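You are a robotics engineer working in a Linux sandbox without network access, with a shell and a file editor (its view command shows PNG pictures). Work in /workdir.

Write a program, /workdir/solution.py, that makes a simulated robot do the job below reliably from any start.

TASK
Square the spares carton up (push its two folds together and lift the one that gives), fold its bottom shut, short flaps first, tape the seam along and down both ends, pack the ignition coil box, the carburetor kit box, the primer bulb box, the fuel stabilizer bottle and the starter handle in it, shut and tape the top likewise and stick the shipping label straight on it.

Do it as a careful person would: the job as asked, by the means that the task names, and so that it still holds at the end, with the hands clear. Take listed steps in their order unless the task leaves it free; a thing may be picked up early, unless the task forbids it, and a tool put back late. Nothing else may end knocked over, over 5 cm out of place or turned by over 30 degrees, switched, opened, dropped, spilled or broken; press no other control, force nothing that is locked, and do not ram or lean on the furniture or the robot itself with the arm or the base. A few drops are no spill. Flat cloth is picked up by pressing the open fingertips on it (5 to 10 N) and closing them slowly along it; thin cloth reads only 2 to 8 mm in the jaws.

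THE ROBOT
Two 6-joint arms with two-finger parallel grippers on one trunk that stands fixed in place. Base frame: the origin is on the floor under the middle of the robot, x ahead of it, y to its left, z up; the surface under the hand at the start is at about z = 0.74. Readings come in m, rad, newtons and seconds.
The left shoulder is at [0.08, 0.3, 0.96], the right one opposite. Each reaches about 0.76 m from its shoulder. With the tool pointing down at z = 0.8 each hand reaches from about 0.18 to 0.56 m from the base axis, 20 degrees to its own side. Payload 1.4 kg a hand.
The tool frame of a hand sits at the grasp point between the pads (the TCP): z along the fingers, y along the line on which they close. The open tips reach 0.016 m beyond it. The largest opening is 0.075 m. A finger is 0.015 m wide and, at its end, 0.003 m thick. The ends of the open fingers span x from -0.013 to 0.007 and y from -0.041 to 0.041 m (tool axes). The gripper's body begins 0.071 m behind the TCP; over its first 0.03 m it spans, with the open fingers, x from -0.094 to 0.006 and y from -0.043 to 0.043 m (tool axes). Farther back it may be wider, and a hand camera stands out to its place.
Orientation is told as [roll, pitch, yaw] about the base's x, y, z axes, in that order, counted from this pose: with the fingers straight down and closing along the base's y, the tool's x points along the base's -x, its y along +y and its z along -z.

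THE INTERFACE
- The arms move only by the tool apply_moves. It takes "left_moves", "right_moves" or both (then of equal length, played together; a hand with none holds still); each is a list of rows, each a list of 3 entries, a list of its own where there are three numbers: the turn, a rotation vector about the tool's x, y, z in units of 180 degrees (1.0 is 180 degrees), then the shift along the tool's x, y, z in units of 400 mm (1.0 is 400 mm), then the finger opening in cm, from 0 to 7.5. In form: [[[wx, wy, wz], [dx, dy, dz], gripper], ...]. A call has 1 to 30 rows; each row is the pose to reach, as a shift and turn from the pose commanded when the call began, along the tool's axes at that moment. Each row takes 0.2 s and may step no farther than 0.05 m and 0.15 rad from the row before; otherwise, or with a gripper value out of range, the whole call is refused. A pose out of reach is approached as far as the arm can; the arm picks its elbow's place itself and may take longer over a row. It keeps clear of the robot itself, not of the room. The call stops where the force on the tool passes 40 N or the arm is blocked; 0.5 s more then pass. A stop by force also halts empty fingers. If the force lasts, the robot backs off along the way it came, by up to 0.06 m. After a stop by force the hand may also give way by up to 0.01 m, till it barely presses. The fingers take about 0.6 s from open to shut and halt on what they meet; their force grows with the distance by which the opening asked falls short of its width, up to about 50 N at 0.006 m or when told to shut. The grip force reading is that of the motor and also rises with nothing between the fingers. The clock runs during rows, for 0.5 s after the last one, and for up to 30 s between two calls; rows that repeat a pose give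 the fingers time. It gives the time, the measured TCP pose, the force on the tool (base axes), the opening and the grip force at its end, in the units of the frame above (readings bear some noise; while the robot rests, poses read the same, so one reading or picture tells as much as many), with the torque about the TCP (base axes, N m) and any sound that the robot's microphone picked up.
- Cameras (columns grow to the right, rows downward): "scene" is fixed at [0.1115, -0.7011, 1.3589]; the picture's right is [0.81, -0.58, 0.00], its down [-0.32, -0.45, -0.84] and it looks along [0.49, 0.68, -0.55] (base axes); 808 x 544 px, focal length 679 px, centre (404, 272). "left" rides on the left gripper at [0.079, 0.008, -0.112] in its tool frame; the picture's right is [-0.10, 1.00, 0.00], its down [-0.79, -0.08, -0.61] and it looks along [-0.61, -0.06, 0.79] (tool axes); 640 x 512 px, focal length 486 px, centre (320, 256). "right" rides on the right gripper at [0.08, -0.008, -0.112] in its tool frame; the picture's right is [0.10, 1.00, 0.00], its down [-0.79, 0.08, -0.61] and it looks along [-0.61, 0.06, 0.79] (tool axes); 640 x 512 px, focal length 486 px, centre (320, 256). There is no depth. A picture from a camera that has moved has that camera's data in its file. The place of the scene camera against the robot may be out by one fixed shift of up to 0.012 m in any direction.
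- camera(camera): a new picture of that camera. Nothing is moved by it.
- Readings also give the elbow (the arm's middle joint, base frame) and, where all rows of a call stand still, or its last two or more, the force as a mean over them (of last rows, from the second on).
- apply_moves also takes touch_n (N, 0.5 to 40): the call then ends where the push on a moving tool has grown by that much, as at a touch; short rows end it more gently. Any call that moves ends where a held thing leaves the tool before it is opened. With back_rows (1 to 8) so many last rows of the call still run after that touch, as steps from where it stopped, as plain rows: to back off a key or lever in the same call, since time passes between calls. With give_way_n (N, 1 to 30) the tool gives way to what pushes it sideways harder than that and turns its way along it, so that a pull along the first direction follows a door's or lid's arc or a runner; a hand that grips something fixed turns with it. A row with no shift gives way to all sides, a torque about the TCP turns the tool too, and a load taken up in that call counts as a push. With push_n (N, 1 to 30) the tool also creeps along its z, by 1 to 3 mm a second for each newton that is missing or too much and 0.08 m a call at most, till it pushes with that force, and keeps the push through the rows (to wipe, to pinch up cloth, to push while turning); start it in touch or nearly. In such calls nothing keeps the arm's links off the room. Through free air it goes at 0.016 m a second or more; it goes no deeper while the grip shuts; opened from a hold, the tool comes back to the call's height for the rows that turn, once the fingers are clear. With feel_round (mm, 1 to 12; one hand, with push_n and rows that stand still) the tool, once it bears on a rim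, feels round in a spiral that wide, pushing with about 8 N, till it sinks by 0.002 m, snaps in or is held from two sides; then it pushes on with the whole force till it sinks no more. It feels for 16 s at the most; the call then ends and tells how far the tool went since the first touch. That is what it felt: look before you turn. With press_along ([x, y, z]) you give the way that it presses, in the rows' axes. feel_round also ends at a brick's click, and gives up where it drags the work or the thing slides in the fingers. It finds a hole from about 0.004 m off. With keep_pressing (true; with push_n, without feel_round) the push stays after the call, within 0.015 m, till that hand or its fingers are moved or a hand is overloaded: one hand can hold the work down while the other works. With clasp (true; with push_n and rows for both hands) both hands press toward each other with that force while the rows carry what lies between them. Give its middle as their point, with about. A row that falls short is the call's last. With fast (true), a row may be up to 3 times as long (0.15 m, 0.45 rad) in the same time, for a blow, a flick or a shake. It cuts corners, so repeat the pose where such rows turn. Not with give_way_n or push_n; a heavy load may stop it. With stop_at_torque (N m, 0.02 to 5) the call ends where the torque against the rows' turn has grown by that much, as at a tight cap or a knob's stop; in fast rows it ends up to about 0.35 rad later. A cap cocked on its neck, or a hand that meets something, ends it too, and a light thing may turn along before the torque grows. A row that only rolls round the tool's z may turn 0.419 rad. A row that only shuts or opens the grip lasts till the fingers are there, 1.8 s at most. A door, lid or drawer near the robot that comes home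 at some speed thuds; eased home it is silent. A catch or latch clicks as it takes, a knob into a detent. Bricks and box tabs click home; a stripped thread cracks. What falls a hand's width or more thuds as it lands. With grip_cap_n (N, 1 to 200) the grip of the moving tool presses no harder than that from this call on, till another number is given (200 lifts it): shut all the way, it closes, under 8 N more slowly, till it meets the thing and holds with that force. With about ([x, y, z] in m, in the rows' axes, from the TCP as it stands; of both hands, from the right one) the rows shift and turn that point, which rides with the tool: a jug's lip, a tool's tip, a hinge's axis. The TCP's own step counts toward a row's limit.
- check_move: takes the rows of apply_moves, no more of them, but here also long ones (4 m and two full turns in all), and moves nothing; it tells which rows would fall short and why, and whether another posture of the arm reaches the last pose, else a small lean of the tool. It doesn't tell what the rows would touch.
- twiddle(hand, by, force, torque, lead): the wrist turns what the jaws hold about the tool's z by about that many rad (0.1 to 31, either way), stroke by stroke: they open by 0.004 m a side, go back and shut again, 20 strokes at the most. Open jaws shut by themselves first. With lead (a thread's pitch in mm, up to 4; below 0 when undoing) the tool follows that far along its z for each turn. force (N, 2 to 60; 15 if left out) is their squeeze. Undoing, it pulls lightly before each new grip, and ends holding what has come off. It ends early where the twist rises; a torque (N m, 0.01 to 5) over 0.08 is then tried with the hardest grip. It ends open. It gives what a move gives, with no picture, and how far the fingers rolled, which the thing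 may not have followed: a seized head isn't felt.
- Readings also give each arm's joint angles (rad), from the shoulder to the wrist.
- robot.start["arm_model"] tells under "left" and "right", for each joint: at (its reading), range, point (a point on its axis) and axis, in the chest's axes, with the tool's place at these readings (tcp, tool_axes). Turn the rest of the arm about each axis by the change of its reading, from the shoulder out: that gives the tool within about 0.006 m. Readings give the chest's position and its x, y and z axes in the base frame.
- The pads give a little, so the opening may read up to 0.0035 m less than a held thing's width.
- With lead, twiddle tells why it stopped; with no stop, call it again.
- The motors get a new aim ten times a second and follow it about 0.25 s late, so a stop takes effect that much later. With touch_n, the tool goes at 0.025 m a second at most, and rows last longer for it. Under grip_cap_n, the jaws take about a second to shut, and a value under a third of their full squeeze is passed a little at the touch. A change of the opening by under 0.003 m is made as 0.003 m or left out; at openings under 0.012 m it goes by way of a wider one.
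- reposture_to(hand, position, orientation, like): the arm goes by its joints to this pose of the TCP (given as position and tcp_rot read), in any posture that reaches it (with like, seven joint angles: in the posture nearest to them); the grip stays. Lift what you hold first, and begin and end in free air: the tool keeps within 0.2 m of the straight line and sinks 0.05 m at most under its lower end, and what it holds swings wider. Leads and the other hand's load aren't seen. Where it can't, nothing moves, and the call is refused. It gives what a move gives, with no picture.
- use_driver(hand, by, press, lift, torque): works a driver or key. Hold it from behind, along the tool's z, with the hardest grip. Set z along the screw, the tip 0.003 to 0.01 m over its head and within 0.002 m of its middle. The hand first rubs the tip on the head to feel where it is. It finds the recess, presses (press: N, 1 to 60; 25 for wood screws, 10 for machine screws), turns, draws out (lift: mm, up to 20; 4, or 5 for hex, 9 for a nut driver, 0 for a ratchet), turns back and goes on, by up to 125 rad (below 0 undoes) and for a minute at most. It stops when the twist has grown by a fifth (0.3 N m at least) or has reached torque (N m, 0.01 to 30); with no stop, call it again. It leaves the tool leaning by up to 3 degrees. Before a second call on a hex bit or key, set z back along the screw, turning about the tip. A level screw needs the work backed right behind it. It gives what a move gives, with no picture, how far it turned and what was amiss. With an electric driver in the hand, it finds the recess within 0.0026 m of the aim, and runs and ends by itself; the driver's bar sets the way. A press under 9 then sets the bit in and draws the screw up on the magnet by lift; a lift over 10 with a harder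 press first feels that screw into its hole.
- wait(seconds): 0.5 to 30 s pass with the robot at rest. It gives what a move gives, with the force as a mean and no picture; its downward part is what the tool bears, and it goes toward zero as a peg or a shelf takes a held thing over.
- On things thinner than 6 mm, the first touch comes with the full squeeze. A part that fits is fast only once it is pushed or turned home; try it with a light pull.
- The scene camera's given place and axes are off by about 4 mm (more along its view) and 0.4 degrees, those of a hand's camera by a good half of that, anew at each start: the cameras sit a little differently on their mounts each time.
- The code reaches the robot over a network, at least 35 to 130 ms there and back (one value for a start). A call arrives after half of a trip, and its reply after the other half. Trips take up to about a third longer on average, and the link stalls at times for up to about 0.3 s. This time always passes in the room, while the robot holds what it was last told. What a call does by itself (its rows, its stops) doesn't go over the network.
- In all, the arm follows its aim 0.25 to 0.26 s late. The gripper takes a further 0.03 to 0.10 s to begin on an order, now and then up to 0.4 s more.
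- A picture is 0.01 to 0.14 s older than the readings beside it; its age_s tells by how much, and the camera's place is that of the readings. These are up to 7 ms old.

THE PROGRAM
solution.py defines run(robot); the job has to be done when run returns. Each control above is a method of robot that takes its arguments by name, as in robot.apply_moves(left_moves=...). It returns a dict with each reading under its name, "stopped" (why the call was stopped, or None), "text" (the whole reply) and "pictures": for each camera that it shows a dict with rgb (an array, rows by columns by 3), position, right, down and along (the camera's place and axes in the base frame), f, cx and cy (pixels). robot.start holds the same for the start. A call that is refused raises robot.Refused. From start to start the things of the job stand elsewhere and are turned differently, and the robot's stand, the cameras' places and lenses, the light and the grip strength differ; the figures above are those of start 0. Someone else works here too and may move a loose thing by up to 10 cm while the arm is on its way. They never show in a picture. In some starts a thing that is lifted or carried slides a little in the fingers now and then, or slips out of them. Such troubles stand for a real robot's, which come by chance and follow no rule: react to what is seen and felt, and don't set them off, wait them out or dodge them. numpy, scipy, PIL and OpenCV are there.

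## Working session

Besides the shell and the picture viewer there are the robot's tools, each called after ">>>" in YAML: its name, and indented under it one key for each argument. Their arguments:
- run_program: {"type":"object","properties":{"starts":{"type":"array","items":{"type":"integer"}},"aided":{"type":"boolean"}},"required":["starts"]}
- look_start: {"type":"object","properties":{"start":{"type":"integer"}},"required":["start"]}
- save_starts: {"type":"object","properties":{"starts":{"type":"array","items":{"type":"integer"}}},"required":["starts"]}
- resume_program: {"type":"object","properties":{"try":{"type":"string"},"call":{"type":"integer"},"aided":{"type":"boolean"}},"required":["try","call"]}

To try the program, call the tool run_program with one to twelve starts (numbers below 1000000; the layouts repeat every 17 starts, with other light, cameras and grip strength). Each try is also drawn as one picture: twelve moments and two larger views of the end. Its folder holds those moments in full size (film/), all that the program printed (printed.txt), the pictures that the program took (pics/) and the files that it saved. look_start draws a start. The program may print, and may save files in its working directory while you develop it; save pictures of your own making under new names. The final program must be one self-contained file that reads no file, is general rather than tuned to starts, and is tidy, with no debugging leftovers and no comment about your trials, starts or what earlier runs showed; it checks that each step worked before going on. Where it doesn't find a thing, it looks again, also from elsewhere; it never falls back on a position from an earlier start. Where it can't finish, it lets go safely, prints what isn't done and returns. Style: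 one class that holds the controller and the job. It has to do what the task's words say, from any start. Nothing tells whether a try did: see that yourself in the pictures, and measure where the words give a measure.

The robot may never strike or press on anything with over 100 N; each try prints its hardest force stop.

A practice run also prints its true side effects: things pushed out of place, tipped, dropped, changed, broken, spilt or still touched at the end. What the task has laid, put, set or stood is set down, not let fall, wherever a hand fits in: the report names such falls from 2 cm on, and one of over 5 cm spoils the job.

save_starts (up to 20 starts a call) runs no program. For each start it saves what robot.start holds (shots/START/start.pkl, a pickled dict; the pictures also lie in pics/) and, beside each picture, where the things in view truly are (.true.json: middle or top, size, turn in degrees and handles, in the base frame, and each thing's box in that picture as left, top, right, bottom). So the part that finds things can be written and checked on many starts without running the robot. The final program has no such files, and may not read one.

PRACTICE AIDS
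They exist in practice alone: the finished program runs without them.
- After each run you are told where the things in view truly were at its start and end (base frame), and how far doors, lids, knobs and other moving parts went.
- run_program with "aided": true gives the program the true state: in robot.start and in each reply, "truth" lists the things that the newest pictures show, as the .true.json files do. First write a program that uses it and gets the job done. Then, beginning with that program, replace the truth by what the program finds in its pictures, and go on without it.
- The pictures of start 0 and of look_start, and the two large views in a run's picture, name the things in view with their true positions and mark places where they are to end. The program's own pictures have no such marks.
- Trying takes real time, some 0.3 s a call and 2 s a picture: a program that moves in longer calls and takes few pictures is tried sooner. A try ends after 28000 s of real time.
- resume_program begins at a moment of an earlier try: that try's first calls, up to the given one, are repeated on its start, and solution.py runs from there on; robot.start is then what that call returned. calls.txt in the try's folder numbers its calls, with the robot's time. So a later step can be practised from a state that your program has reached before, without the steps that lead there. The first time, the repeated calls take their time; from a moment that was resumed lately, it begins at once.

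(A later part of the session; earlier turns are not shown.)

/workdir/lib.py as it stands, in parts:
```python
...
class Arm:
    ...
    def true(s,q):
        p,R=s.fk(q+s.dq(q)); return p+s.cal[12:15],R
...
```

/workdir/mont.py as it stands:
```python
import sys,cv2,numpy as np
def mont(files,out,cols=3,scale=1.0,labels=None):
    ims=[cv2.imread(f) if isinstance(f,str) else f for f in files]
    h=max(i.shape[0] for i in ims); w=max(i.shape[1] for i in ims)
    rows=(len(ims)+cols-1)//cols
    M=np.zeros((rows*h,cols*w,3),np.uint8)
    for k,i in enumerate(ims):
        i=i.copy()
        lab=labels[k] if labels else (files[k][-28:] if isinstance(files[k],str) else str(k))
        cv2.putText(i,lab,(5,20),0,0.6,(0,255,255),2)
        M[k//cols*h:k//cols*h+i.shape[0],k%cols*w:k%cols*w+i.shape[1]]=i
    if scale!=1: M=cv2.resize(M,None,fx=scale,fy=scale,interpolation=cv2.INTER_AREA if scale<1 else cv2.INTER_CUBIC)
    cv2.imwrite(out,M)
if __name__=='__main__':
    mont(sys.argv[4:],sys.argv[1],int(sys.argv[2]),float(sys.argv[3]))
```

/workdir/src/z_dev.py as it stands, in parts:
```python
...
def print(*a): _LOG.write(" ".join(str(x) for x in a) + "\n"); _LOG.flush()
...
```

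```bash
cd /workdir; cat src/d_move.py src/f_job.py
```

```text
class Packer:
    """The controller of both arms, and the job."""

    def __init__(self, robot):
        self.robot, self.reading = robot, robot.start
        chest, chest_axes = np.array(self.reading["chest position"]), np.array(self.reading["chest axes"])
        self.arm = {h: make_arm(self.reading["arm_model"][h], chest, chest_axes) for h in HANDS}
        self.hand = {h: SimpleNamespace(grip=7.5, contact=TIP, weight=0.0, middle=ZERO, held=np.zeros((0, 4)))
                     for h in HANDS}
        self.turns, self.random = tool_turns(), np.random.default_rng(0)
        self.things, self.carton = {}, None
        for h in HANDS:
            self.resync(h)

    # ------------------------------------------------------------ where the arms are

    def angles(self, h):
        return np.array(self.reading[h + "_joint angles"])[JOINTS]

    def read_pose(self, h):
        turned = Rotation.from_euler("xyz", self.reading[h + "_tcp_rot"]).as_matrix()
        return np.array(self.reading[h + "_position"]), turned @ DOWN

    def load_torques(self, h, q, push):
        """The torques about the joints of what the hand carries and of the answer to its push."""
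        hand = self.hand[h]
        p, R, P, A = forward(self.arm[h], q)
        return joint_torques(P, A, p + R @ hand.middle, -hand.weight * UP) - joint_torques(P, A, p + R @ hand.contact, push)

    def posture(self, h):
        """The joint angles as they truly are."""
        arm, q = self.arm[h], self.angles(h)
        return q + arm.error[:6] + FLEX * (own_weight(arm, q) + self.load_torques(h, q, self.hand[h].push))[0]

    def pose_at(self, h, q):
        p, R, _, _ = forward(self.arm[h], q)
        return p[0] + self.arm[h].error[6:9], R[0]

    def pose(self, h):
        return self.pose_at(h, self.posture(h))

    def aim(self, h):
        return self.pose_at(h, self.hand[h].q)

    def point(self, h):
        """Where the point that the hand works with is."""
        p, R = self.pose(h)
        return p + R @ self.hand[h].contact

    def solve(self, h, p, R):
        return inverse(self.arm[h], p - self.arm[h].error[6:9], R)

    def resync(self, h):
        hand = self.hand[h]
        hand.push, hand.lag, hand.trim = ZERO, np.zeros(6), np.zeros(6)
        hand.q, hand.command = self.posture(h), self.read_pose(h)

    # ------------------------------------------------------------ moving

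    def play(self, rows, **options):
        """Runs {hand: (postures, grips, pushes)}, with aims that make up for load, friction and the arms' errors."""
        aims, lags = {}, {}
        for h, (q, grip, push) in rows.items():
            arm, hand = self.arm[h], self.hand[h]
            load, lags[h] = self.load_torques(h, q, push), [hand.lag]
            for step in np.diff(q, axis=0, prepend=[hand.q]):
                lags[h].append(np.clip(lags[h][-1] + step / 0.002, -1, 1))
            motors = (q - arm.error[:6] - FLEX * (own_weight(arm, q) + load) - load / STIFFNESS
                      + FRICTION * lags[h][1:] + hand.trim)
            p, R, _, _ = forward(arm, np.clip(motors, arm.range[:, 0] + 0.01, arm.range[:, 1] - 0.01))
            aims[h] = np.r_[[hand.command[0]], p], np.r_[[hand.command[1]], R]
        shifts = {h: np.diff(p, axis=0) for h, (p, _) in aims.items()}
        turns = {h: rotvec_of(R[:-1].transpose(0, 2, 1) @ R[1:]) for h, (_, R) in aims.items()}
        parts = np.max([np.maximum(norm(shifts[h]) / 0.048, norm(turns[h]) / 0.145) for h in rows], 0).astype(int) + 1
        index, share = np.repeat(np.arange(len(parts)), parts), np.concatenate([np.arange(1, n + 1) / n for n in parts])
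        aims = {h: (p[index] + shifts[h][index] * share[:, None], R[index] @ turn(turns[h][index] * share[:, None]))
                for h, (p, R) in aims.items()}
        first = 0
        while first < len(index):
            steps = {}
            for h, (p, R) in aims.items():
                p0, R0 = self.hand[h].command
                steps[h] = rotvec_of(R0.T @ R[first:first + 30]) / np.pi, (p[first:first + 30] - p0) @ R0 / 0.4
            wide = np.flatnonzero(np.max([norm(w) for w, _ in steps.values()], 0) > 0.9)
            count = wide[0] if len(wide) else min(30, len(index) - first)
            self.reading = self.robot.apply_moves(**options, **{
                h + "_moves": [[w[k].tolist(), d[k].tolist(), float(rows[h][1][index[first + k]])] for k in range(count)]
                for h, (w, d) in steps.items()})
            first += count
            for h, (q, grip, push) in rows.items():
                hand, k = self.hand[h], index[first - 1]
                hand.q, hand.grip, hand.push, hand.lag = q[k], grip[k], push[k], lags[h][k + 1]
                hand.command = aims[h][0][first - 1], aims[h][1][first - 1]
            if self.reading["stopped"] or "out of reach" in self.reading["text"]:
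                for h in rows:
                    self.resync(h)
                return False
        return True

    def move(self, ways, speed=0.12, hold=0, **options):
        """Moves along straight lines through {hand: [(p, R, grip, push), ...]}; what is left out or None stays."""
        last = {h: (*self.aim(h), self.hand[h].grip, self.hand[h].push) for h in ways}
        rows = {h: [] for h in ways}
        for i in range(max(len(way) for way in ways.values())):
            ends = {}
            for h, way in ways.items():
                given = (*way[min(i, len(way) - 1)], None, None, None)
                ends[h] = [old if new is None else new for old, new in zip(last[h], given)]
            turns = {h: rotvec_of(last[h][1].T @ ends[h][1]) for h in ways}
            count = 1 + int(max(max(norm(ends[h][0] - last[h][0]) / (0.2 * speed), norm(turns[h]) / min(0.12, 2 * speed),
                                    norm(ends[h][3] - last[h][3]) / 2.5) for h in ways))
            for h, share in product(ways, np.arange(1, count + 1) / count):
                (p0, R0, _, f0), (p1, _, grip, f1) = last[h], ends[h]
                rows[h].append((p0 + (p1 - p0) * share, R0 @ turn(turns[h] * share), grip, f0 + (f1 - f0) * share))
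            last = ends
        for h in ways:
            p, R, grip, push = (np.array(part) for part in zip(*rows[h] + rows[h][-1:] * hold))
            q, margin = self.solve(h, p, R)
            if margin.min() < -0.04:
                raise RuntimeError(f"the {h} hand can't reach where it has to go")
            rows[h] = q, grip, push
        return self.play(rows, **options)

    def settle(self, *hands, within=0.0012):
        """Trims the aims till the hands have come to rest where they should."""
        for _ in range(3):
            rows = {}
            for h in hands:
                hand, (p, R) = self.hand[h], self.aim(h)
                if norm(self.point(h) - p - R @ hand.contact) > within:
                    miss = hand.q - self.posture(h)
                    hand.trim = hand.trim + np.where(np.abs(miss) > 0.0015, miss, 0)
                    rows[h] = np.array([hand.q] * 2), [hand.grip] * 2, np.array([hand.push] * 2)
            if not rows or not self.play(rows):
                return

    def wait(self, seconds):
        self.reading = self.robot.wait(seconds=seconds)

    # ------------------------------------------------------------ keeping clear

    def obstacles(self, *without):
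        things = {**self.things, "carton": panels(self.carton) if self.carton else []}
        return FURNITURE + [box for name, boxes in things.items() if name not in without for box in boxes]

    def balls(self, h, q=None, grip=None):
        hand = self.hand[h]
        carried = np.r_[hand_balls(SIDE[h], hand.grip if grip is None else grip), hand.held]
        return arm_balls(self.arm[h], hand.q if q is None else q, carried)

    @staticmethod
    def gaps(balls, boxes, other=None):
        """How far each ball (n, m) is from the boxes and from the other arm's balls."""
        centres, radii = balls
        low, high = centres.min((0, 1)) - 0.09, centres.max((0, 1)) + 0.09
        near = [b for b in boxes if (np.abs(b[0] - (low + high) / 2) < (high - low) / 2 + np.abs(b[1]) @ b[2]).all()]
        gap = box_distance(centres, near).min(-1) if near else np.full(centres.shape[:2], 0.1)
        if other is not None:
            there, sizes = other[0][0], other[1]
            square = (centres ** 2).sum(-1)[..., None] - 2 * centres @ there.T + (there ** 2).sum(-1)
            gap = np.minimum(gap, (np.sqrt(np.maximum(square, 0)) - sizes).min(-1) - 0.008)
        return gap - radii

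    def ease(self, h, p, R, grip, boxes, touched=(), other=None):
        """Rates tool poses: 1 and more is at ease, under 0 is out of reach or in the way of something.

        The fingertips may touch the boxes named so, and the rest of the hand needs less room the nearer it is to them."""
        q, margin = self.solve(h, p, R)
        rating = (margin - 0.02) / 0.12
        for chunk in np.array_split(np.flatnonzero(rating > 0), 1 + (rating > 0).sum() // 200):
            if len(chunk):
                balls = self.balls(h, q[chunk], grip)
                away = norm(balls[0][0][:, None] - balls[0][0][:4]).min(1)
                need = np.minimum(0.002 + 0.2 * away, 0.015)
                room = np.minimum(self.gaps(balls, boxes, other) / np.maximum(need, 0.006),
                                  np.where(away > 0, (self.gaps(balls, touched) + 0.001) / need, 9))
                rating[chunk] = np.minimum(rating[chunk], room.min(1))
        return rating

    def best(self, h, stages, costs, grip=0):
        """The best candidate and its worth. A stage: the candidates' poses, the boxes to avoid and to touch, other balls."""
        rating = np.full(len(costs), 1.3)
        for p, R, *_ in stages:
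            rating = np.minimum(rating, (self.solve(h, p, R)[1] - 0.02) / 0.12)
        order = np.argsort(costs - rating)
        order = order[rating[order] > 0]
        found, worth = None, -np.inf
        for first in range(0, len(order), 150):
            keep = order[first:first + 150]
            for p, R, *around in stages:
                keep = keep[(rating[keep] > 0) & (rating[keep] - costs[keep] > worth)]
                if len(keep):
                    rating[keep] = np.minimum(rating[keep], self.ease(h, p[keep], R[keep], grip, *around))
            for k in keep[rating[keep] > 0]:
                if rating[k] - costs[k] > worth:
                    found, worth = k, rating[k] - costs[k]
        return found, worth

    def route(self, h, goal, grip, without=()):
        """Postures that lead to the goal posture clear of everything, or None."""
        start, boxes, other = self.hand[h].q, self.obstacles(*without), self.balls(OTHER[h])
        grip = max(grip, self.hand[h].grip)
        ends = self.balls(h, np.array([start, goal]), grip)
        end_gaps = self.gaps(ends, boxes, other)

        def line(a, b):
            return np.linspace(a, b, int(np.abs(b - a).max() / 0.04) + 2)[1:]

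        def clear(a, b):
            balls = self.balls(h, line(a, b), grip)
            need = np.min([gap - 0.002 + 0.15 * norm(balls[0] - at) for at, gap in zip(ends[0], end_gaps)], 0)
            return (self.gaps(balls, boxes, other) > np.minimum(need, 0.022)).all()

        def around(q):
            p, R = self.pose_at(h, q)
            shifts = [ZERO] + [d * way for d in (0.04, 0.08, 0.15) for way in (UP, -R[:, 2], unit(UP - R[:, 2]))]
            near, margin = self.solve(h, p + np.array(shifts), np.array([R] * len(shifts)))
            return [q] + [n for n in near[1:][margin[1:] > 0.02] if clear(q, n)]

        def length(nodes):
            return np.abs(np.diff(nodes, axis=0) * vec(2, 2, 1.5, 1, 1, 0.8)).max(1).sum()

        if clear(start, goal):
            return line(start, goal)
        outs, ins, limits = around(start), around(goal), self.arm[h].range
        ways = [[start, a, b, goal] for a in outs for b in ins]
        for spread in [0] + [0.3] * 3 + [0.6] * 4:
            if spread:
                vias = np.clip((start + goal) / 2 + self.random.normal(vec(0, -0.3, -0.3, 0.3, 0, 0), spread, (40, 6)),
                               limits[:, 0] + 0.1, limits[:, 1] - 0.1)
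                vias = vias[self.gaps(self.balls(h, vias, grip), boxes, other).min(1) > 0.03]
                ways = [[start, outs[self.random.integers(len(outs))], via, ins[self.random.integers(len(ins))], goal]
                        for via in vias]
            for way in sorted(ways, key=length):
                if all(clear(a, b) for a, b in zip(way[1:-2], way[2:-1])):
                    return np.concatenate([line(a, b) for a, b in zip(way, way[1:])])
        return None

    def travel(self, h, p, R, grip=None, without=()):
        """Takes a hand to a pose through free air."""
        hand = self.hand[h]
        grip = hand.grip if grip is None else grip
        goal, margin = self.solve(h, p, R)
        for _ in range(3):
            way = self.route(h, goal[0], grip, without) if margin[0] > -0.02 else None
            if way is None:
                break
            way = np.r_[[hand.q], way]
            places, axes, _, _ = forward(self.arm[h], way)
            steps = np.max([norm(np.diff(places, axis=0)) / 0.045, np.abs(np.diff(way, axis=0)).max(1) / 0.14,
                            norm(rotvec_of(axes[:-1].transpose(0, 2, 1) @ axes[1:])) / 0.135], 0)
            run = np.r_[0, np.cumsum(steps + 1e-9)]
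            at = np.r_[np.linspace(0, max(run[-1] - 0.4, 0), int(run[-1]) + 2)[1:], run[-1]]
            q = np.stack([np.interp(at, run, joint) for joint in way.T], 1)
            hand.trim = np.zeros(6)
            if self.play({h: (q, [grip] * len(q), np.zeros((len(q), 3)))}):
                return
        raise RuntimeError(f"the {h} hand found no free way")

    # ------------------------------------------------------------ the carton

    def pair(self, options, stages_of):
        """The best of several ways to share a job between both hands: the way, and each hand's candidate."""
        found, worth = None, -np.inf
        for option in options:
            first, second = sorted(HANDS, key=lambda h: self.best(h, *stages_of(option, h))[1])
            stages, costs = stages_of(option, first)
            a, worth_a = self.best(first, stages, costs)
            if a is None or worth_a < worth:
                continue
            others = [self.balls(first, self.solve(first, p[a], R[a])[0], 0) for p, R, *_ in stages]
            stages, costs = stages_of(option, second)
            b, worth_b = self.best(second, [(*stage, other) for stage, other in zip(stages, others)], costs)
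            if b is not None and min(worth_a, worth_b) > worth:
                found, worth = (option, {first: a, second: b}), min(worth_a, worth_b)
        return found, worth

    def plan_carry(self, start, goal, height=0.0):
        """How both hands clasp the carton by two walls and take it to the goal: their ways and the plan's worth."""
        spin = rotvec_of(goal.axes @ start.axes.T)
        count = 2 + int(np.degrees(norm(spin)) / 8)
        cartons = [standing(start, origin=start.origin + (goal.origin - start.origin) * f, axes=turn(spin * f) @ start.axes)
                   for f in np.linspace(0, 1, count)]
        cartons = [start] + [altered(c, origin=c.origin + 0.014 * UP) for c in cartons] + [goal]
        boxes, grid = self.obstacles("carton"), list(product(range(0, 360, 6), (35, 45, 55, 65), (1, -1)))
        costs = np.array([abs(lean - 52) / 100 for _, lean, _ in grid])

        def poses(normal, carton, gap, rows=slice(None)):
            arounds = [(about(normal, a) @ UP, lean, flip) for a, lean, flip in grid[rows]]
            R = carton.axes @ np.array([frame(u * sin(lean) - normal * cos(lean), flip * np.cross(normal, u))
                                        for u, lean, flip in arounds])
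            spot = normal * (np.abs(normal) @ vec(LENGTH, WIDTH, 0) / 2 + CARD + gap) + height * start.axes[2, 2] * UP
            return touching(carton.origin + carton.axes @ spot, carton.axes @ normal, R), R

        def stages_of(normal, h):
            some = [(start, 0.025), (goal, 0.025)] + [(c, 0) for c in [start, goal] + cartons[1:-1:3] + cartons[-2:-1]]
            return [(*poses(normal * SIDE[h], c, gap), boxes, panels(c)) for c, gap in some], costs

        normals = [n for n in (X, -X, Y, -Y) if max(abs(c.axes[2] @ n) for c in (start, goal)) < 0.3
                   and (start.axes + goal.axes)[1] @ n > 0.3]
        found, worth = self.pair(normals, stages_of)
        if found is None:
            return None, worth
        normal, picks = found
        steps = [(start, 0.025, 0), (start, 0, 0)] + [(c, 0, 1) for c in cartons] + [(goal, 0, 0), (goal, 0.025, 0)]
        return {h: [(*(part[0] for part in poses(normal * SIDE[h], c, gap, slice(k, k + 1))), 0,
                     -firm * SIDE[h] * c.axes @ normal) for c, gap, firm in steps] for h, k in picks.items()}, worth

    def carry(self, ways, goal, squeeze=7.0):
        ways = {h: [(p, R, grip, push * squeeze) for p, R, grip, push in way] for h, way in ways.items()}
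        self.reach(ways)
        self.move({h: way[1:3] for h, way in ways.items()}, speed=0.05, hold=1)
        self.move({h: way[3:-3] for h, way in ways.items()}, speed=0.1)
        self.move({h: way[-3:] for h, way in ways.items()}, speed=0.05)
        self.carton = goal

    def reach(self, ways):
        """Takes both hands to the beginnings of their ways."""
        for h, way in ways.items():
            self.travel(h, *way[0][:3])

    def fold(self, end, pair, angle, radius, torque, seconds=0.0):
        """Bends two opposite flaps in to this angle, the left hand's first while the right hand backs the far wall."""
        start, boxes = self.carton, self.obstacles("carton")
        wall = dict(zip(HANDS, sorted(pair, key=lambda i: -walls(start)[0][i][1])))
        grid = np.array(list(product(range(len(self.turns)), (0.0, 0.25))))
        turns, follow = self.turns[grid[:, 0].astype(int)], grid[:, 1]
        rest = {h: start.flaps[end, wall[h]] for h in HANDS}
        half = min(angle, 90)

        def poses(h, aside, now, gap, out=radius, rows=slice(None)):
            hinge, edge, face = flap_frame(start, end, wall[h], now if out > 0 else 0)
            R = turn(np.outer(follow[rows], np.radians(now) * np.cross(edge, face))) @ turns[rows]
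            point = hinge + out * edge + (CARD / 2 + gap) * face + aside * walls(start)[1][pair[0]]
            return touching(point, face, R), R, face

        def bent(left, right):
            flaps = start.flaps.copy()
            flaps[end, wall["left"]], flaps[end, wall["right"]] = left, right
            return altered(start, flaps=flaps)

        def stages_of(aside, h):
            a, b = rest["left"], rest["right"]
            moments = [(angle, angle, 0, radius), (a, b, 0, -0.016), (half / 2, b, 0, -0.016), (a, b, 0.02, -0.016),
                       (half, b, 0, radius), (half, half / 2, 0, radius), (half, half, 0, radius)]
            stages = [(*(poses(h, aside, left, gap) if h == "left" else poses(h, aside, right, gap, out))[:2], boxes,
                       panels(bent(left, right))) for left, right, gap, out in moments]
            return stages, 0.3 * (1 + turns[:, :, 2] @ flap_frame(start, end, wall[h], angle / 2)[2])

        found, worth = self.pair((0, 0.02, -0.02) if pair == SHORT else (0,), stages_of)
        print("fold", found, worth)
        if found is None:
            raise RuntimeError("the flaps are out of reach")
        aside, picks = found

        def at(h, now, gap=0.0, force=0.0, out=radius, down=0.0):
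            p, R, face = poses(h, aside, now, gap, out, slice(picks[h], picks[h] + 1))
            return p[0], R[0], 0, -face * force - down * UP

        def sweep(h):
            firm = torque / radius
            return [at(h, rest[h])] + [at(h, a, 0, firm * np.interp(a - rest[h], [0, 60], [0.6, 1]), down=2 * cos(a))
                                       for a in np.linspace(rest[h], half, 10)]

        self.reach({"left": [at("left", rest["left"], 0.02)], "right": [at("right", rest["right"], 0.02, out=-0.016)]})
        back = at("right", rest["right"], out=-0.016)
        way = sweep("left")
        for k in (2, 4, 6, 8, 11):
            part = way[max(0, k - (3 if k == 11 else 2)):k]
            self.move({"left": part, "right": [(*back[:3], -w[3] * vec(1, 1, 0)) for w in part]}, speed=0.05)
            self.rep(); self.snap("a")
        self.move({"left": [at("left", half, 0, torque / radius, down=4 * (pair == LONG))],
                   "right": [at("right", rest["right"], 0.012, out=-0.016), at("right", rest["right"], 0.012)]}, speed=0.08)
        way = sweep("right")
        for k in (2, 4, 6, 8, 11):
            self.move({"right": way[max(0, k - (3 if k == 11 else 2)):k]}, speed=0.05)
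            self.rep(); self.snap("b")
        if angle > half:
            self.move({h: [at(h, a, 0, torque / radius) for a in np.linspace(half, angle, 7)] for h in HANDS}, speed=0.05)
        if seconds:
            self.wait(seconds)
        self.move({h: [at(h, angle * f) for f in np.linspace(0.95, 0.5, 6)] + [at(h, 0.45 * angle, 0.015)] for h in HANDS},
                  speed=0.05)
        self.carton = bent(0.55 * angle, 0.55 * angle)
```

```bash
cd /workdir; cat src/g_tape.py src/z_dev.py; cat e12.py e12b.py; cat b2.sh m.sh
```

```text
    # ------------------------------------------------------------ taping

    def take_gun(self):
        hand, (origin, axes) = self.hand["right"], self.gun
        p, R = origin + axes @ GUN_GRIP, axes @ GUN_GRIP_TURN
        self.travel("right", p + 0.07 * UP, R, 5.0)
        self.move({"right": [(p + 0.02 * UP,), (p,)]}, speed=0.06, hold=1)
        self.settle("right")
        self.move({"right": [(None, None, 0)]}, hold=4)
        self.rep("right"); self.snap("gripped", "right")
        del self.things["gun"]
        hand.weight, hand.middle = GUN_WEIGHT, (GUN_MIDDLE - GUN_GRIP) @ GUN_GRIP_TURN
        hand.contact, hand.held = (ROLLER - GUN_GRIP) @ GUN_GRIP_TURN, gun_balls()
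        self.move({"right": [(p + 0.01 * UP,)]}, speed=0.03); self.rep("right"); self.snap("up1", "right")
        if not self.move({"right": [(p + 0.1 * UP,)]}, speed=0.08):
            raise RuntimeError("the gun slipped")

    def seam(self):
        """The middle of the carton's upper face, and the direction along it toward the left arm."""
        along = level(heading(self.carton.axes[:, 0]))
        return self.carton.origin + (HEIGHT + CARD) / 2 * UP, along * np.sign(along @ level(150))

    def hold_flaps(self, end, force=15.0):
        """The left hand's open fingers lay both long flaps down, near the end at which the tape will arrive."""
        top, along = self.seam()
        R = frame(-along * sin(38) - UP * cos(38), along)
        way = [(touching(top + 0.068 * along + (0.056 * cos(a) + gap) * UP, UP, R), R, min(7.5, 200 * (0.076 - 0.056 * sin(a))),
                -UP * push) for a, gap, push in [(35, 0.035, 0), (35, 0.005, 0)] + [(a, 0, (a - 40) / 5) for a in range(45, 91, 9)]]
        self.travel("left", *way[0][:3])
        self.move({"left": way[1:] + [(None, None, None, -force * UP)]}, speed=0.04, hold=2)
        flaps = self.carton.flaps.copy()
        flaps[end] = 90
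        self.carton = altered(self.carton, flaps=flaps)

    def tape_way(self, legs=0.055):
        """The roller's way up one end, along the seam and down the other: (run, place, normal), run 0 at the middle."""
        top, along = self.seam()
        half, chamfer, way = LENGTH / 2 + CARD, 0.006, []
        for s in (-1, 1):
            corner = top + s * (half - chamfer) * along - chamfer * UP
            part = [(s * (half - chamfer), corner + (chamfer + ROLLER_RADIUS) * UP, UP)]
            for a in (30, 60, 90):
                normal = UP * cos(a) + s * along * sin(a)
                part.append((s * (half - chamfer + 0.02 * np.radians(a)), corner + (chamfer + ROLLER_RADIUS) * normal, normal))
            part.append((part[-1][0] + s * (legs - chamfer), part[-1][1] - (legs - chamfer) * UP, normal))
            way += part[::s]
        return way


import pickle, os, time as _time
np.set_printoptions(precision=4, suppress=True, linewidth=220)
_LOG = open("log.txt", "w") if os.getcwd() != "/workdir" else __import__("sys").stdout
def print(*a): _LOG.write(" ".join(str(x) for x in a) + "\n"); _LOG.flush()
WN = ["front", "right", "back", "left"]
class Spy:
    def __init__(s, robot, dev): s.robot, s.dev, s.start, s.Refused = robot, dev, robot.start, robot.Refused
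    def __getattr__(s, name):
        def call(**kw):
            r = getattr(s.robot, name)(**kw); s.dev.n += 1; s.dev.upd(r)
            if r.get("stopped") or "out of reach" in r.get("text", ""): print("  STOP", s.dev.n, r.get("stopped"), [l for l in r["text"].split("\n") if not l.startswith(("t:", "left_", "right_", "chest"))])
            elif name != "camera":
                x = [l for l in r["text"].split("\n") if not l.startswith(("t:", "left_", "right_", "chest", "right joints", "left joints"))]
                if any(x): print("  TEXT", s.dev.n, x)
            return r
        return call
class Dev(Packer):
    def __init__(s, robot, state=None, cal=None):
        s.n = 0; s.k = 0; s.T = {}; s.upd(robot.start)
        start = robot.start
        if "arm_model" not in start: start["arm_model"] = pickle.load(open("/workdir/shots/3/start.pkl", "rb"))["arm_model"]
        super().__init__(Spy(robot, s))
        if state:
            f = open(f"/workdir/runs/{state[0]}/states.pkl", "rb"); got = None
            try:
                while True:
                    n, b = pickle.load(f)
                    if n == state[1]: got = b
            except EOFError: pass
            s.__dict__.update(pickle.loads(got))
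        if cal:
            c = pickle.load(open(f"/workdir/v/cal{cal}.pkl", "rb"))
            for h in HANDS: s.arm[h].error = np.r_[c[h][:6], c[h][12:], c[h][6:12]]; s.resync(h)
    def upd(s, r):
        if r.get("truth"): s.seen = {t["name"]: t for t in r["truth"]}; s.T.update(s.seen)
    def mark(s, name):
        s.wait(0.5); print("MARK", name, "call", s.n, "t", s.reading["t"]); s.save()
    def save(s):
        import io
        s.__dict__.setdefault("_states", {})[s.n] = pickle.dumps({k: v for k, v in s.__dict__.items() if k not in ("robot", "reading", "turns", "_states") and not k.startswith("_")})
        with open("states.pkl", "ab") as f: pickle.dump((s.n, s._states.pop(s.n)), f)
    def play(s, rows, **kw):
        s.save(); ok = super().play(rows, **kw); s.save(); return ok
    def true_carton(s, T=None):
        T = s.seen if T is None else T
        c = altered(s.carton) if s.carton else make_carton(ZERO, np.eye(3)); c.flaps = c.flaps.copy(); names = {"spares carton": 0}
        for i, w in enumerate(WN):
            if i: names[f"spares carton {w} wall"] = i
            for e, en in enumerate(("bottom", "top")):
                n = f"spares carton {w} {en} flap"; names[n] = 4 + 4 * e + i
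                if n in T: c.flaps[e, i] = T[n]["now"]
            if i and f"spares carton {w} wall" in T: a = T[f"spares carton {w} wall"]["now"]; c.skew = 180 - a if i == 2 else a
        c0 = altered(c, origin=ZERO, axes=np.eye(3)); P = panels(c0); A, B = [], []
        for n, k in names.items():
            if n in T:
                A.append(P[k][0]); B.append(T[n]["centre"])
                if k >= 4: A.append(flap_frame(c0, k // 4 - 1, k % 4, 0)[0]); B.append(T[n]["pivot"])
        if len(A) < 4: return None
        A, B = np.array(A), np.array(B); R = Rotation.align_vectors(B - B.mean(0), A - A.mean(0))[0].as_matrix()
        c.axes, c.origin = R, B.mean(0) - R @ A.mean(0); c.seen = [k for n, k in names.items() if n in T]
        return c
    def show(s, c):
        if c is None: return "unseen"
        z = c.axes[:, 2]; f = lambda e: " ".join("%d" % c.flaps[e, i] if 4 + 4 * e + i in getattr(c, "seen", range(12)) else "?" for i in range(4))
        return f"at {c.origin.round(3)} x {heading(c.axes[:, 0]):.1f} z {z.round(2)} skew {c.skew:.0f} bot [{f(0)}] top [{f(1)}]"
    def rep(s, *hands):
        for h in hands or HANDS:
            (p, R), (a, Ra) = s.pose(h), s.aim(h)
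            print(f"  #{s.n} t={s.reading['t']} {h[0]} pt", s.point(h).round(3), "e", (1e3 * (s.point(h) - a - Ra @ s.hand[h].contact)).round(1), "deg", np.degrees(rotvec_of(R @ Ra.T)).round(1), "F", s.reading[h + "_ft_force"], "w", s.reading[h + "_width"])
    def snap(s, name, *cams):
        s.k += 1; T = {}
        for c in cams or ("scene",):
            p = s.robot.camera(camera=c)["pictures"][c]; T.update(s.seen)
            cv2.imwrite(f"s{s.k:02d}_{name}_{c}.jpg", np.ascontiguousarray(p["rgb"][:, :, ::-1]), [1, 93])
        c = s.true_carton(T); print("==", name, f"#{s.n}", s.show(c)); return c
    def true_things(s):
        for n, t in s.T.items():
            if "size" in t and "centre" in t and "carton" not in n and n not in ("shipping label", "leaflet", "red tape gun"):
                s.things[n] = [(np.array(t["centre"]), about(UP, t["yaw"]), np.array(t["size"]) / 2)]
def run(robot):
    import pickle
    d=Dev(robot,cal=3); old=pickle.load(open('/workdir/runs/017_start3/mark_short.pkl','rb')); d.T=old['T']; d.n=121
    for h in HANDS: d.hand[h].command=old['cmd'][h]; d.hand[h].grip=0
    d.carton=d.true_carton(d.T); print(d.show(d.carton)); d.true_things()
    d.things['leaflet']=[(vec(.759,.044,.873),about(UP,-93)@about(X,-25),vec(.21,.005,.146)),(vec(.759,.044,.745),about(UP,-93),vec(.21,.097,.005))]
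    d.things['gun']=moved(GUN_BOXES,vec(.403,-.347,.74),about(UP,92)); d.things['feeder']=[(vec(.572,-.326,.777),about(UP,-63),vec(.06,.059,.038))]
    c=d.snap('begin'); d.carton=c
    t0=_time.time()
    goal=altered(c,origin=vec(.42,-.02,c.origin[2]),axes=about(UP,wrap(150-heading(c.axes[:,0]),180))@c.axes)
    ways,w=d.plan_carry(c,goal,.01); print('worth',w,_time.time()-t0)
    d.carry(ways,goal); d.rep(); d.carton=d.snap('moved')
    d.fold(BOTTOM,LONG,90,.058,.28,3); print(_time.time()-t0); d.rep(); d.carton=d.snap('long','scene','left')
    if min(d.carton.flaps[0])<35: return
    d.mark('long')
    d.gun=vec(.403,-.347,.74),about(UP,92); d.take_gun(); d.rep('right')
    d.hold_flaps(BOTTOM); d.rep('left'); c=d.snap('held','scene','left'); d.carton=c; d.mark('held')
    tape(d)
def rolls(d,way,runs,F=6,gap=0,lean=None):
    top,t=d.seam(); S=np.array([w[0] for w in way]); out=[]
    for r in runs:
        c,n=[np.array([np.interp(r,S,[w[k][i] for w in way]) for i in range(3)]) for k in(1,2)]; n=unit(n)
        g=np.interp(r,[-.14,-.02,.1,.135],[-15,-15,-50,-62]) if lean is None else lean
        out.append((*gun_pose(c+gap*n,t,g),0,-F*n))
    return out
def tape(d):
    way=d.tape_way(); S=[w[0] for w in way]; top,t=d.seam()
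    print([round(float(d.solve('right',*w[:2])[1][0]),2) for w in rolls(d,way,S)])
    d.travel('right',*rolls(d,way,S[:1],0,.02)[0][:3]); d.settle('right')
    d.move({'right':rolls(d,way,S[:1],0)+rolls(d,way,S[:1],6)},speed=.03,hold=3); d.rep(); d.snap('t0','scene','left')
    d.move({'right':rolls(d,way,S[1:2])},speed=.03); d.rep(); d.snap('t1','scene')
    d.move({'right':rolls(d,way,S[2:5]+[-.08])},speed=.03); d.rep(); d.snap('t2','scene','left')
    d.move({'right':rolls(d,way,[-.025])},speed=.03); d.rep(); d.snap('t3','scene','left'); d.mark('half')
#!/bin/bash
cat src/[a-y]_*.py src/z_dev.py "$@" > solution.py; python3 -m py_compile solution.py
#!/bin/bash
d=$(ls -d runs/* | sort | tail -1); python3 -c "import cv2,numpy;cv2.imwrite('v/a.png',numpy.zeros((8,8,3),'u1'))"; python3 mont.py v/a.png $1 $2 $d/${3:-s}*${4}.jpg 2>/dev/null; echo $d
```

```bash
cd /workdir; cat runs/024_start3/log.txt | cut -c1-170; ls runs/024_start3; cat e8.py
```

```text
at [0.357 0.037 0.864] x -89.9 z [-0. -0. -1.] skew 88 bot [0 93 0 91] top [0 0 0 1]
== begin #122 at [0.357 0.037 0.864] x -89.9 z [ 0. -0. -1.] skew 88 bot [0 93 0 91] top [? 0 ? 1]
worth 0.6546606506116873 2.357426404953003
  #127 t=156.4 l pt [0.301 0.048 0.871] e [-1.7 -0.3 -2.8] deg [ 0.2  0.5 -0.2] F [2.1, -0.8, -0.8] w 0.0
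  #127 t=156.4 r pt [ 0.539 -0.09   0.875] e [ 1.6 -2.2  1.1] deg [-0.6 -0.6  0.1] F [-3.8, 0.0, 0.5] w 0.0
== moved #128 at [ 0.415 -0.018  0.864] x -28.6 z [ 0.  0. -1.] skew 87 bot [0 93 ? 91] top [? 0 ? 1]
fold (0, {'left': np.int64(8332), 'right': np.int64(7732)}) 1.2848023541488893
  #131 t=168.1 l pt [0.457 0.047 0.961] e [-2.7 -2.  -8.7] deg [ 0.4  1.2 -0.1] F [-0.3, 1.9, 0.0] w 0.0
  #131 t=168.1 r pt [ 0.375 -0.087  0.895] e [-1.1  2.4 -0.6] deg [-0.   0.2  0.3] F [-2.0, -2.6, -1.1] w 0.0
== a #132 at [ 0.415 -0.018  0.864] x -28.5 z [-0.  0. -1.] skew 87 bot [0 93 3 91] top [0 ? ? 1]
  #133 t=169.6 l pt [0.455 0.042 0.955] e [  4.8  10.9 -13. ] deg [2.4 0.1 0.9] F [1.7, 5.5, 2.5] w 0.0
  #133 t=169.6 r pt [ 0.375 -0.087  0.895] e [-1.2  2.3 -0.8] deg [-0.   0.2  0.2] F [-2.7, -4.7, 0.6] w 0.0
== a #134 at [ 0.415 -0.018  0.864] x -28.4 z [ 0.  0. -1.] skew 87 bot [0 93 10 91] top [0 ? 1 ?]
  #135 t=171.0 l pt [0.454 0.037 0.949] e [13.4 22.  -9.7] deg [ 4.1 -1.7  2.3] F [6.4, 8.7, 6.5] w 0.0
  #135 t=171.0 r pt [ 0.375 -0.088  0.895] e [-0.9  1.9 -0.7] deg [-0.1  0.2  0.1] F [-5.2, -6.1, 2.2] w 0.0
== a #136 at [ 0.415 -0.018  0.864] x -28.5 z [ 0.  0. -1.] skew 87 bot [0 93 18 91] top [0 ? 1 ?]
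  #137 t=172.4 l pt [0.461 0.032 0.926] e [ 26.2  29.3 -17.9] deg [ 5.8 -4.4  3.3] F [2.7, 7.3, 3.1] w 0.0
  #137 t=172.4 r pt [ 0.373 -0.096  0.888] e [-3.6 -6.4 -7.9] deg [-1.9  1.7 -1.1] F [-2.7, -5.4, 2.4] w 0.0
== a #138 at [ 0.412 -0.028  0.864] x -30.3 z [ 0.  0. -1.] skew 87 bot [0 93 10 91] top [4 ? -1 ?]
  #139 t=173.7 l pt [0.461 0.029 0.915] e [31.3 34.4 -1.9] deg [ 5.4 -5.2  4.6] F [2.0, 8.6, 10.6] w 0.0
  #139 t=173.7 r pt [ 0.373 -0.099  0.887] e [-3.2 -9.9 -9.4] deg [-2.2  2.2 -2.1] F [-3.8, -5.3, 2.7] w 0.0
== a #140 at [ 0.411 -0.031  0.864] x -30.2 z [ 0.  0. -1.] skew 87 bot [0 93 6 91] top [4 ? -2 ?]
  #142 t=177.1 l pt [0.452 0.014 0.916] e [21.7 19.  -1.4] deg [ 3.5 -4.3  2.7] F [1.9, 6.5, 11.3] w 0.0
  #142 t=177.1 r pt [ 0.369 -0.102  0.956] e [ -7.3 -12.8 -14.5] deg [-2.9  3.  -2.1] F [-3.5, -6.0, 1.8] w 0.0
== b #143 at [ 0.399 -0.046  0.864] x -32.1 z [-0. -0. -1.] skew 87 bot [15 93 6 90] top [1 ? -7 ?]
  #144 t=178.6 l pt [0.452 0.014 0.916] e [22.3 19.8 -1.4] deg [ 3.5 -4.3  2.8] F [1.4, 7.7, 13.2] w 0.0
  #144 t=178.6 r pt [ 0.374 -0.09   0.942] e [-12.6 -19.2 -25.2] deg [-4.1  5.  -2.4] F [-4.7, -8.2, 2.2] w 0.0
== b #145 at [ 0.399 -0.045  0.864] x -32.3 z [-0. -0. -1.] skew 87 bot [35 93 6 90] top [0 ? -6 1]
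  #146 t=180.0 l pt [0.452 0.014 0.916] e [22.3 19.8 -1.4] deg [ 3.5 -4.3  2.8] F [1.4, 7.6, 13.1] w 0.0
  #146 t=180.0 r pt [ 0.381 -0.079  0.93 ] e [-14.4 -24.6 -27.8] deg [-5.4  5.4 -2.8] F [-4.7, -7.6, 3.8] w 0.0
== b #147 at [ 0.399 -0.045  0.864] x -32.2 z [ 0. -0. -1.] skew 87 bot [61 93 6 90] top [0 ? -6 1]
  #148 t=181.0 l pt [0.453 0.015 0.916] e [22.9 20.6 -1.4] deg [ 3.5 -4.3  2.9] F [1.0, 4.4, 11.9] w 0.0
  #148 t=181.0 r pt [ 0.391 -0.06   0.922] e [-10.2 -17.5 -21.4] deg [-4.   4.  -2.4] F [-2.4, -2.7, 4.1] w 0.0
== b #149 at [ 0.4   -0.045  0.864] x -32.2 z [ 0. -0. -1.] skew 87 bot [80 93 6 90] top [0 ? -6 1]
  #150 t=182.3 l pt [0.453 0.015 0.916] e [22.9 20.6 -1.4] deg [ 3.5 -4.3  2.9] F [1.3, 6.0, 11.4] w 0.0
  #150 t=182.3 r pt [ 0.402 -0.046  0.911] e [ -3.9 -11.2  -5. ] deg [-1.9  1.5 -1.9] F [-2.6, -3.8, 8.5] w 0.0
== b #151 at [ 0.4   -0.045  0.864] x -32.1 z [ 0. -0. -1.] skew 87 bot [90 93 6 90] top [0 ? -6 ?]
70.53148865699768
  #153 t=188.7 l pt [0.446 0.025 0.971] e [0.2 0.5 2.6] deg [ 0.1 -0.7  0.2] F [-3.2, 0.5, -1.8] w 0.0
  #153 t=188.7 r pt [ 0.39  -0.066  0.962] e [-0.1 -2.  -5. ] deg [-0.4  0.4  0. ] F [-0.2, 0.2, -1.1] w 0.0
== long #155 at [ 0.386 -0.064  0.864] x -29.6 z [-0.  0. -1.] skew 87 bot [51 93 6 90] top [1 ? -1 1]
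calls.txt
film
film.png
log.txt
pics
printed.txt
s01_begin_scene.jpg
s02_moved_scene.jpg
s03_a_scene.jpg
s04_a_scene.jpg
s05_a_scene.jpg
s06_a_scene.jpg
s07_a_scene.jpg
s08_b_scene.jpg
s09_b_scene.jpg
s10_b_scene.jpg
s11_b_scene.jpg
s12_b_scene.jpg
s13_long_left.jpg
s13_long_scene.jpg
solution.py
states.pkl
def run(robot):
    d=Dev(robot,3,'/workdir/runs/015_start3/mark_up.pkl')
    M=V(.355,.0335,.912); X=V(1,0,0); Y=V(0,1,0)
    def short(a,r=.045,off=.005):
        out={}
        for h,s in(('left',1),('right',-1)):
            i=-s*Y; lean=np.interp(a,[0,90,140],[35,22,12]); R=zx(i*sind(lean)-UP*cosd(lean),-X)
            out[h]=tipat(M-.0035*UP-i*.107+r*(i*sind(a)+UP*cosd(a))+off*(-i*cosd(a)+UP*sind(a))-.025*X,R)
        return out
    def path(f,As,**kw): L=[f(a,**kw) for a in As]; return {h:[l[h] for l in L] for h in L[0]}
    d.go(**short(0,off=.03)); d.go(**short(0),v=.01); d.snap('s0',['left'])
    d.go(**path(short,range(10,91,10)),v=.01); d.snap('s90',['left','scene'])
    d.go(**path(short,range(80,-1,-10)),v=.01); d.snap('r90',['left'])
    d.go(**path(short,range(10,121,10)),v=.01); d.snap('s120',['left'])
    d.go(**path(short,range(110,39,-10)),v=.01); d.snap('r120',['left'])
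    d.go(**path(short,range(50,141,10)),v=.01); d.snap('s140',['left','scene'])
    d.go(**path(short,range(130,59,-10)),v=.01); d.snap('r140',['left'])
    d.go(**{h:(d.goal[h][0]+.06*UP+s*.03*Y,) for h,s in(('left',1),('right',-1))}); d.snap('done',['left','right','scene']); d.mark('short')
```

```bash
cd /workdir; python3 - <<'E'
import json
for f in ['shots/3/pics/000_scene.true.json']:
    import glob
    for g in glob.glob('shots/3/**/*scene*.true.json',recursive=True):
        d=json.load(open(g))
        for t in (d if isinstance(d,list) else d.get('things',d)):
            print(t)
E
```

```text
{'name': 'spares carton', 'centre': [0.357, 0.124, 0.742], 'size': [0.21, 0.096, 0.004], 'yaw': -76.0, 'tilt': 0, 'foot_top_z': [0.74, 0.743]}
{'name': 'ignition coil box', 'centre': [0.568, 0.298, 0.758], 'size': [0.085, 0.052, 0.036], 'yaw': -24.0, 'tilt': 0, 'foot_top_z': [0.74, 0.776], 'box': [321, 245, 355, 269]}
{'name': 'spares carton inside', 'top': [0.316, 0.114, 0.818], 'size': [0.198, 0.138], 'yaw': -76.0}
{'name': 'carburetor kit box', 'centre': [0.275, 0.443, 0.752], 'size': [0.075, 0.048, 0.024], 'yaw': 23.0, 'tilt': 0, 'foot_top_z': [0.74, 0.764], 'box': [194, 257, 222, 283]}
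{'name': 'primer bulb box', 'centre': [0.443, 0.494, 0.756], 'size': [0.05, 0.04, 0.032], 'yaw': -74.0, 'tilt': 0, 'foot_top_z': [0.74, 0.772], 'box': [251, 239, 262, 246]}
{'name': 'fuel stabilizer bottle', 'centre': [0.397, 0.355, 0.753], 'size': [0.088, 0.044, 0.026], 'yaw': -61.0, 'tilt': 0, 'foot_top_z': [0.74, 0.766]}
{'name': 'starter handle', 'centre': [0.289, 0.322, 0.75], 'size': [0.078, 0.044, 0.02], 'yaw': -93.0, 'tilt': 0, 'foot_top_z': [0.74, 0.76]}
{'name': 'shipping label', 'centre': [0.549, -0.338, 0.815], 'size': [0.076, 0.114, 0.0], 'yaw': -63.0, 'tilt': 0, 'foot_top_z': [0.814, 0.816], 'box': [456, 363, 513, 411]}
{'name': 'spares carton back bottom flap', 'centre': [0.308, -0.042, 0.751], 'handles': [[0.287, -0.082, 0.751]], 'moves': 'turns', 'axis': [0.23, -0.97, 0.0], 'pivot': [0.345, -0.033, 0.751], 'now': 0.0, 'shut_open': [90.0, 0.0], 'box': [270, 343, 357, 405]}
{'name': 'spares carton right bottom flap', 'centre': [0.319, -0.071, 0.744], 'handles': [[0.284, -0.054, 0.744]], 'moves': 'turns', 'axis': [-0.23, 0.97, -0.03], 'pivot': [0.356, -0.062, 0.744], 'now': -0.0, 'shut_open': [90.0, 0.0], 'box': [289, 374, 358, 405]}
{'name': 'spares carton front bottom flap', 'centre': [0.273, 0.103, 0.742], 'handles': [[0.236, 0.129, 0.742]], 'moves': 'turns', 'axis': [-0.23, 0.97, 0.0], 'pivot': [0.31, 0.112, 0.742], 'now': 0.0, 'shut_open': [90.0, 0.0], 'box': [229, 332, 293, 374]}
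{'name': 'spares carton back wall', 'centre': [0.392, -0.022, 0.751], 'moves': 'turns', 'axis': [-0.97, -0.23, 0.0], 'pivot': [0.417, -0.124, 0.749], 'now': 178.0, 'shut_open': [90.0, 0.0], 'box': [294, 322, 390, 387]}
{'name': 'spares carton left bottom flap', 'centre': [0.27, 0.134, 0.748], 'handles': [[0.247, 0.103, 0.749]], 'moves': 'turns', 'axis': [0.23, -0.97, 0.03], 'pivot': [0.307, 0.142, 0.748], 'now': 0.0, 'shut_open': [90.0, 0.0], 'box': [230, 324, 295, 358]}
{'name': 'spares carton right wall', 'centre': [0.399, -0.052, 0.744], 'moves': 'turns', 'axis': [-0.97, -0.23, 0.0], 'pivot': [0.382, 0.021, 0.743], 'now': 2.0, 'shut_open': [90.0, 0.0], 'box': [359, 365, 389, 387]}
{'name': 'spares carton left wall', 'centre': [0.35, 0.153, 0.748], 'moves': 'turns', 'axis': [-0.97, -0.23, 0.0], 'pivot': [0.368, 0.08, 0.749], 'now': 2.0, 'shut_open': [90.0, 0.0], 'box': [269, 298, 324, 341]}
{'name': 'spares carton back top flap', 'centre': [0.476, -0.002, 0.751], 'handles': [[0.505, 0.005, 0.751]], 'moves': 'turns', 'axis': [-0.23, 0.97, 0.0], 'pivot': [0.439, -0.011, 0.751], 'now': 0.0, 'shut_open': [90.0, 0.0], 'box': [326, 308, 411, 362]}
```

```bash
cd /workdir; ls runs/018_start3 runs/019_start3 runs/020_start3 runs/021_start3 runs/022_start3 v; cat runs/022_start3/printed.txt | head -30
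```

```text
runs/018_start3:
calls.txt
film
film.png
kp.txt
log.txt
mark_long.pkl
pics
printed.txt
s34_l0_right.jpg
s34_l0_right.pkl
s34_l0_scene.jpg
s34_l0_scene.pkl
s35_l20_right.jpg
s35_l20_right.pkl
s36_l40_right.jpg
s36_l40_right.pkl
s37_l60_right.jpg
s37_l60_right.pkl
s38_l75_right.jpg
s38_l75_right.pkl
s39_l90_right.jpg
s39_l90_right.pkl
s40_l_left.jpg
s40_l_left.pkl
s40_l_scene.jpg
s40_l_scene.pkl
s41_rel0.5_right.jpg
s41_rel0.5_right.pkl
s42_rel10_right.jpg
s42_rel10_right.pkl
s43_rel30_right.jpg
s43_rel30_right.pkl
s44_rel30_right.jpg
s44_rel30_right.pkl
solution.py

runs/019_start3:
calls.txt
film
film.png
kp.txt
log.txt
mark_gun.pkl
pics
printed.txt
s01_pre_right.jpg
s01_pre_right.pkl
s02_lift_right.jpg
s02_lift_right.pkl
s02_lift_scene.jpg
s02_lift_scene.pkl
s03_lift2_right.jpg
s03_lift2_right.pkl
s03_lift2_scene.jpg
s03_lift2_scene.pkl
s04_upright_right.jpg
s04_upright_right.pkl
s04_upright_scene.jpg
s04_upright_scene.pkl
solution.py

runs/020_start3:
calls.txt
film
film.png
log.txt
printed.txt
solution.py

runs/021_start3:
calls.txt
film
film.png
kp.txt
log.txt
mark_laid.pkl
pics
printed.txt
s05_above_left.jpg
s05_above_left.pkl
s06_touch_left.jpg
s06_touch_left.pkl
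s07_press_left.jpg
s07_press_left.pkl
s08_x0.45_left.jpg
s08_x0.45_left.pkl
s09_x0.42_left.jpg
s09_x0.42_left.pkl
s10_x0.39_left.jpg
s10_x0.39_left.pkl
s11_x0.36_left.jpg
s11_x0.36_left.pkl
s12_x0.33_left.jpg
s12_x0.33_left.pkl
s13_g20_left.jpg
s13_g20_left.pkl
s14_g40_left.jpg
s14_g40_left.pkl
s15_g50_left.jpg
s15_g50_left.pkl
s16_g60_left.jpg
s16_g60_left.pkl
s17_g70_left.jpg
s17_g70_left.pkl
s18_off_left.jpg
s18_off_left.pkl
s18_off_scene.jpg
s18_off_scene.pkl
solution.py

runs/022_start3:
calls.txt
film
film.png
kp.txt
log.txt
pics
printed.txt
s05_press-20_left.jpg
s05_press-20_left.pkl
s06_roll-20_left.jpg
s06_roll-20_left.pkl
s07_press10_left.jpg
s07_press10_left.pkl
s08_roll10_left.jpg
s08_roll10_left.pkl
s09_press38_left.jpg
s09_press38_left.pkl
s10_roll38_left.jpg
s10_roll38_left.pkl
s11_press0_left.jpg
s11_press0_left.pkl
s12_roll0_left.jpg
s12_roll0_left.pkl
solution.py

v:
a.png
b.png
c.png
cal14.pkl
cal3.pkl
d.png
obs14.pkl
obs3.pkl
truth.txt
```

```bash
cd /workdir; python3 mont.py v/a.png 3 0.8 runs/021_start3/s05*.jpg runs/021_start3/s07*.jpg runs/021_start3/s10*.jpg runs/021_start3/s14*.jpg runs/021_start3/s17*.jpg runs/021_start3/s18_off_left.jpg
```

```text
(no output)
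```

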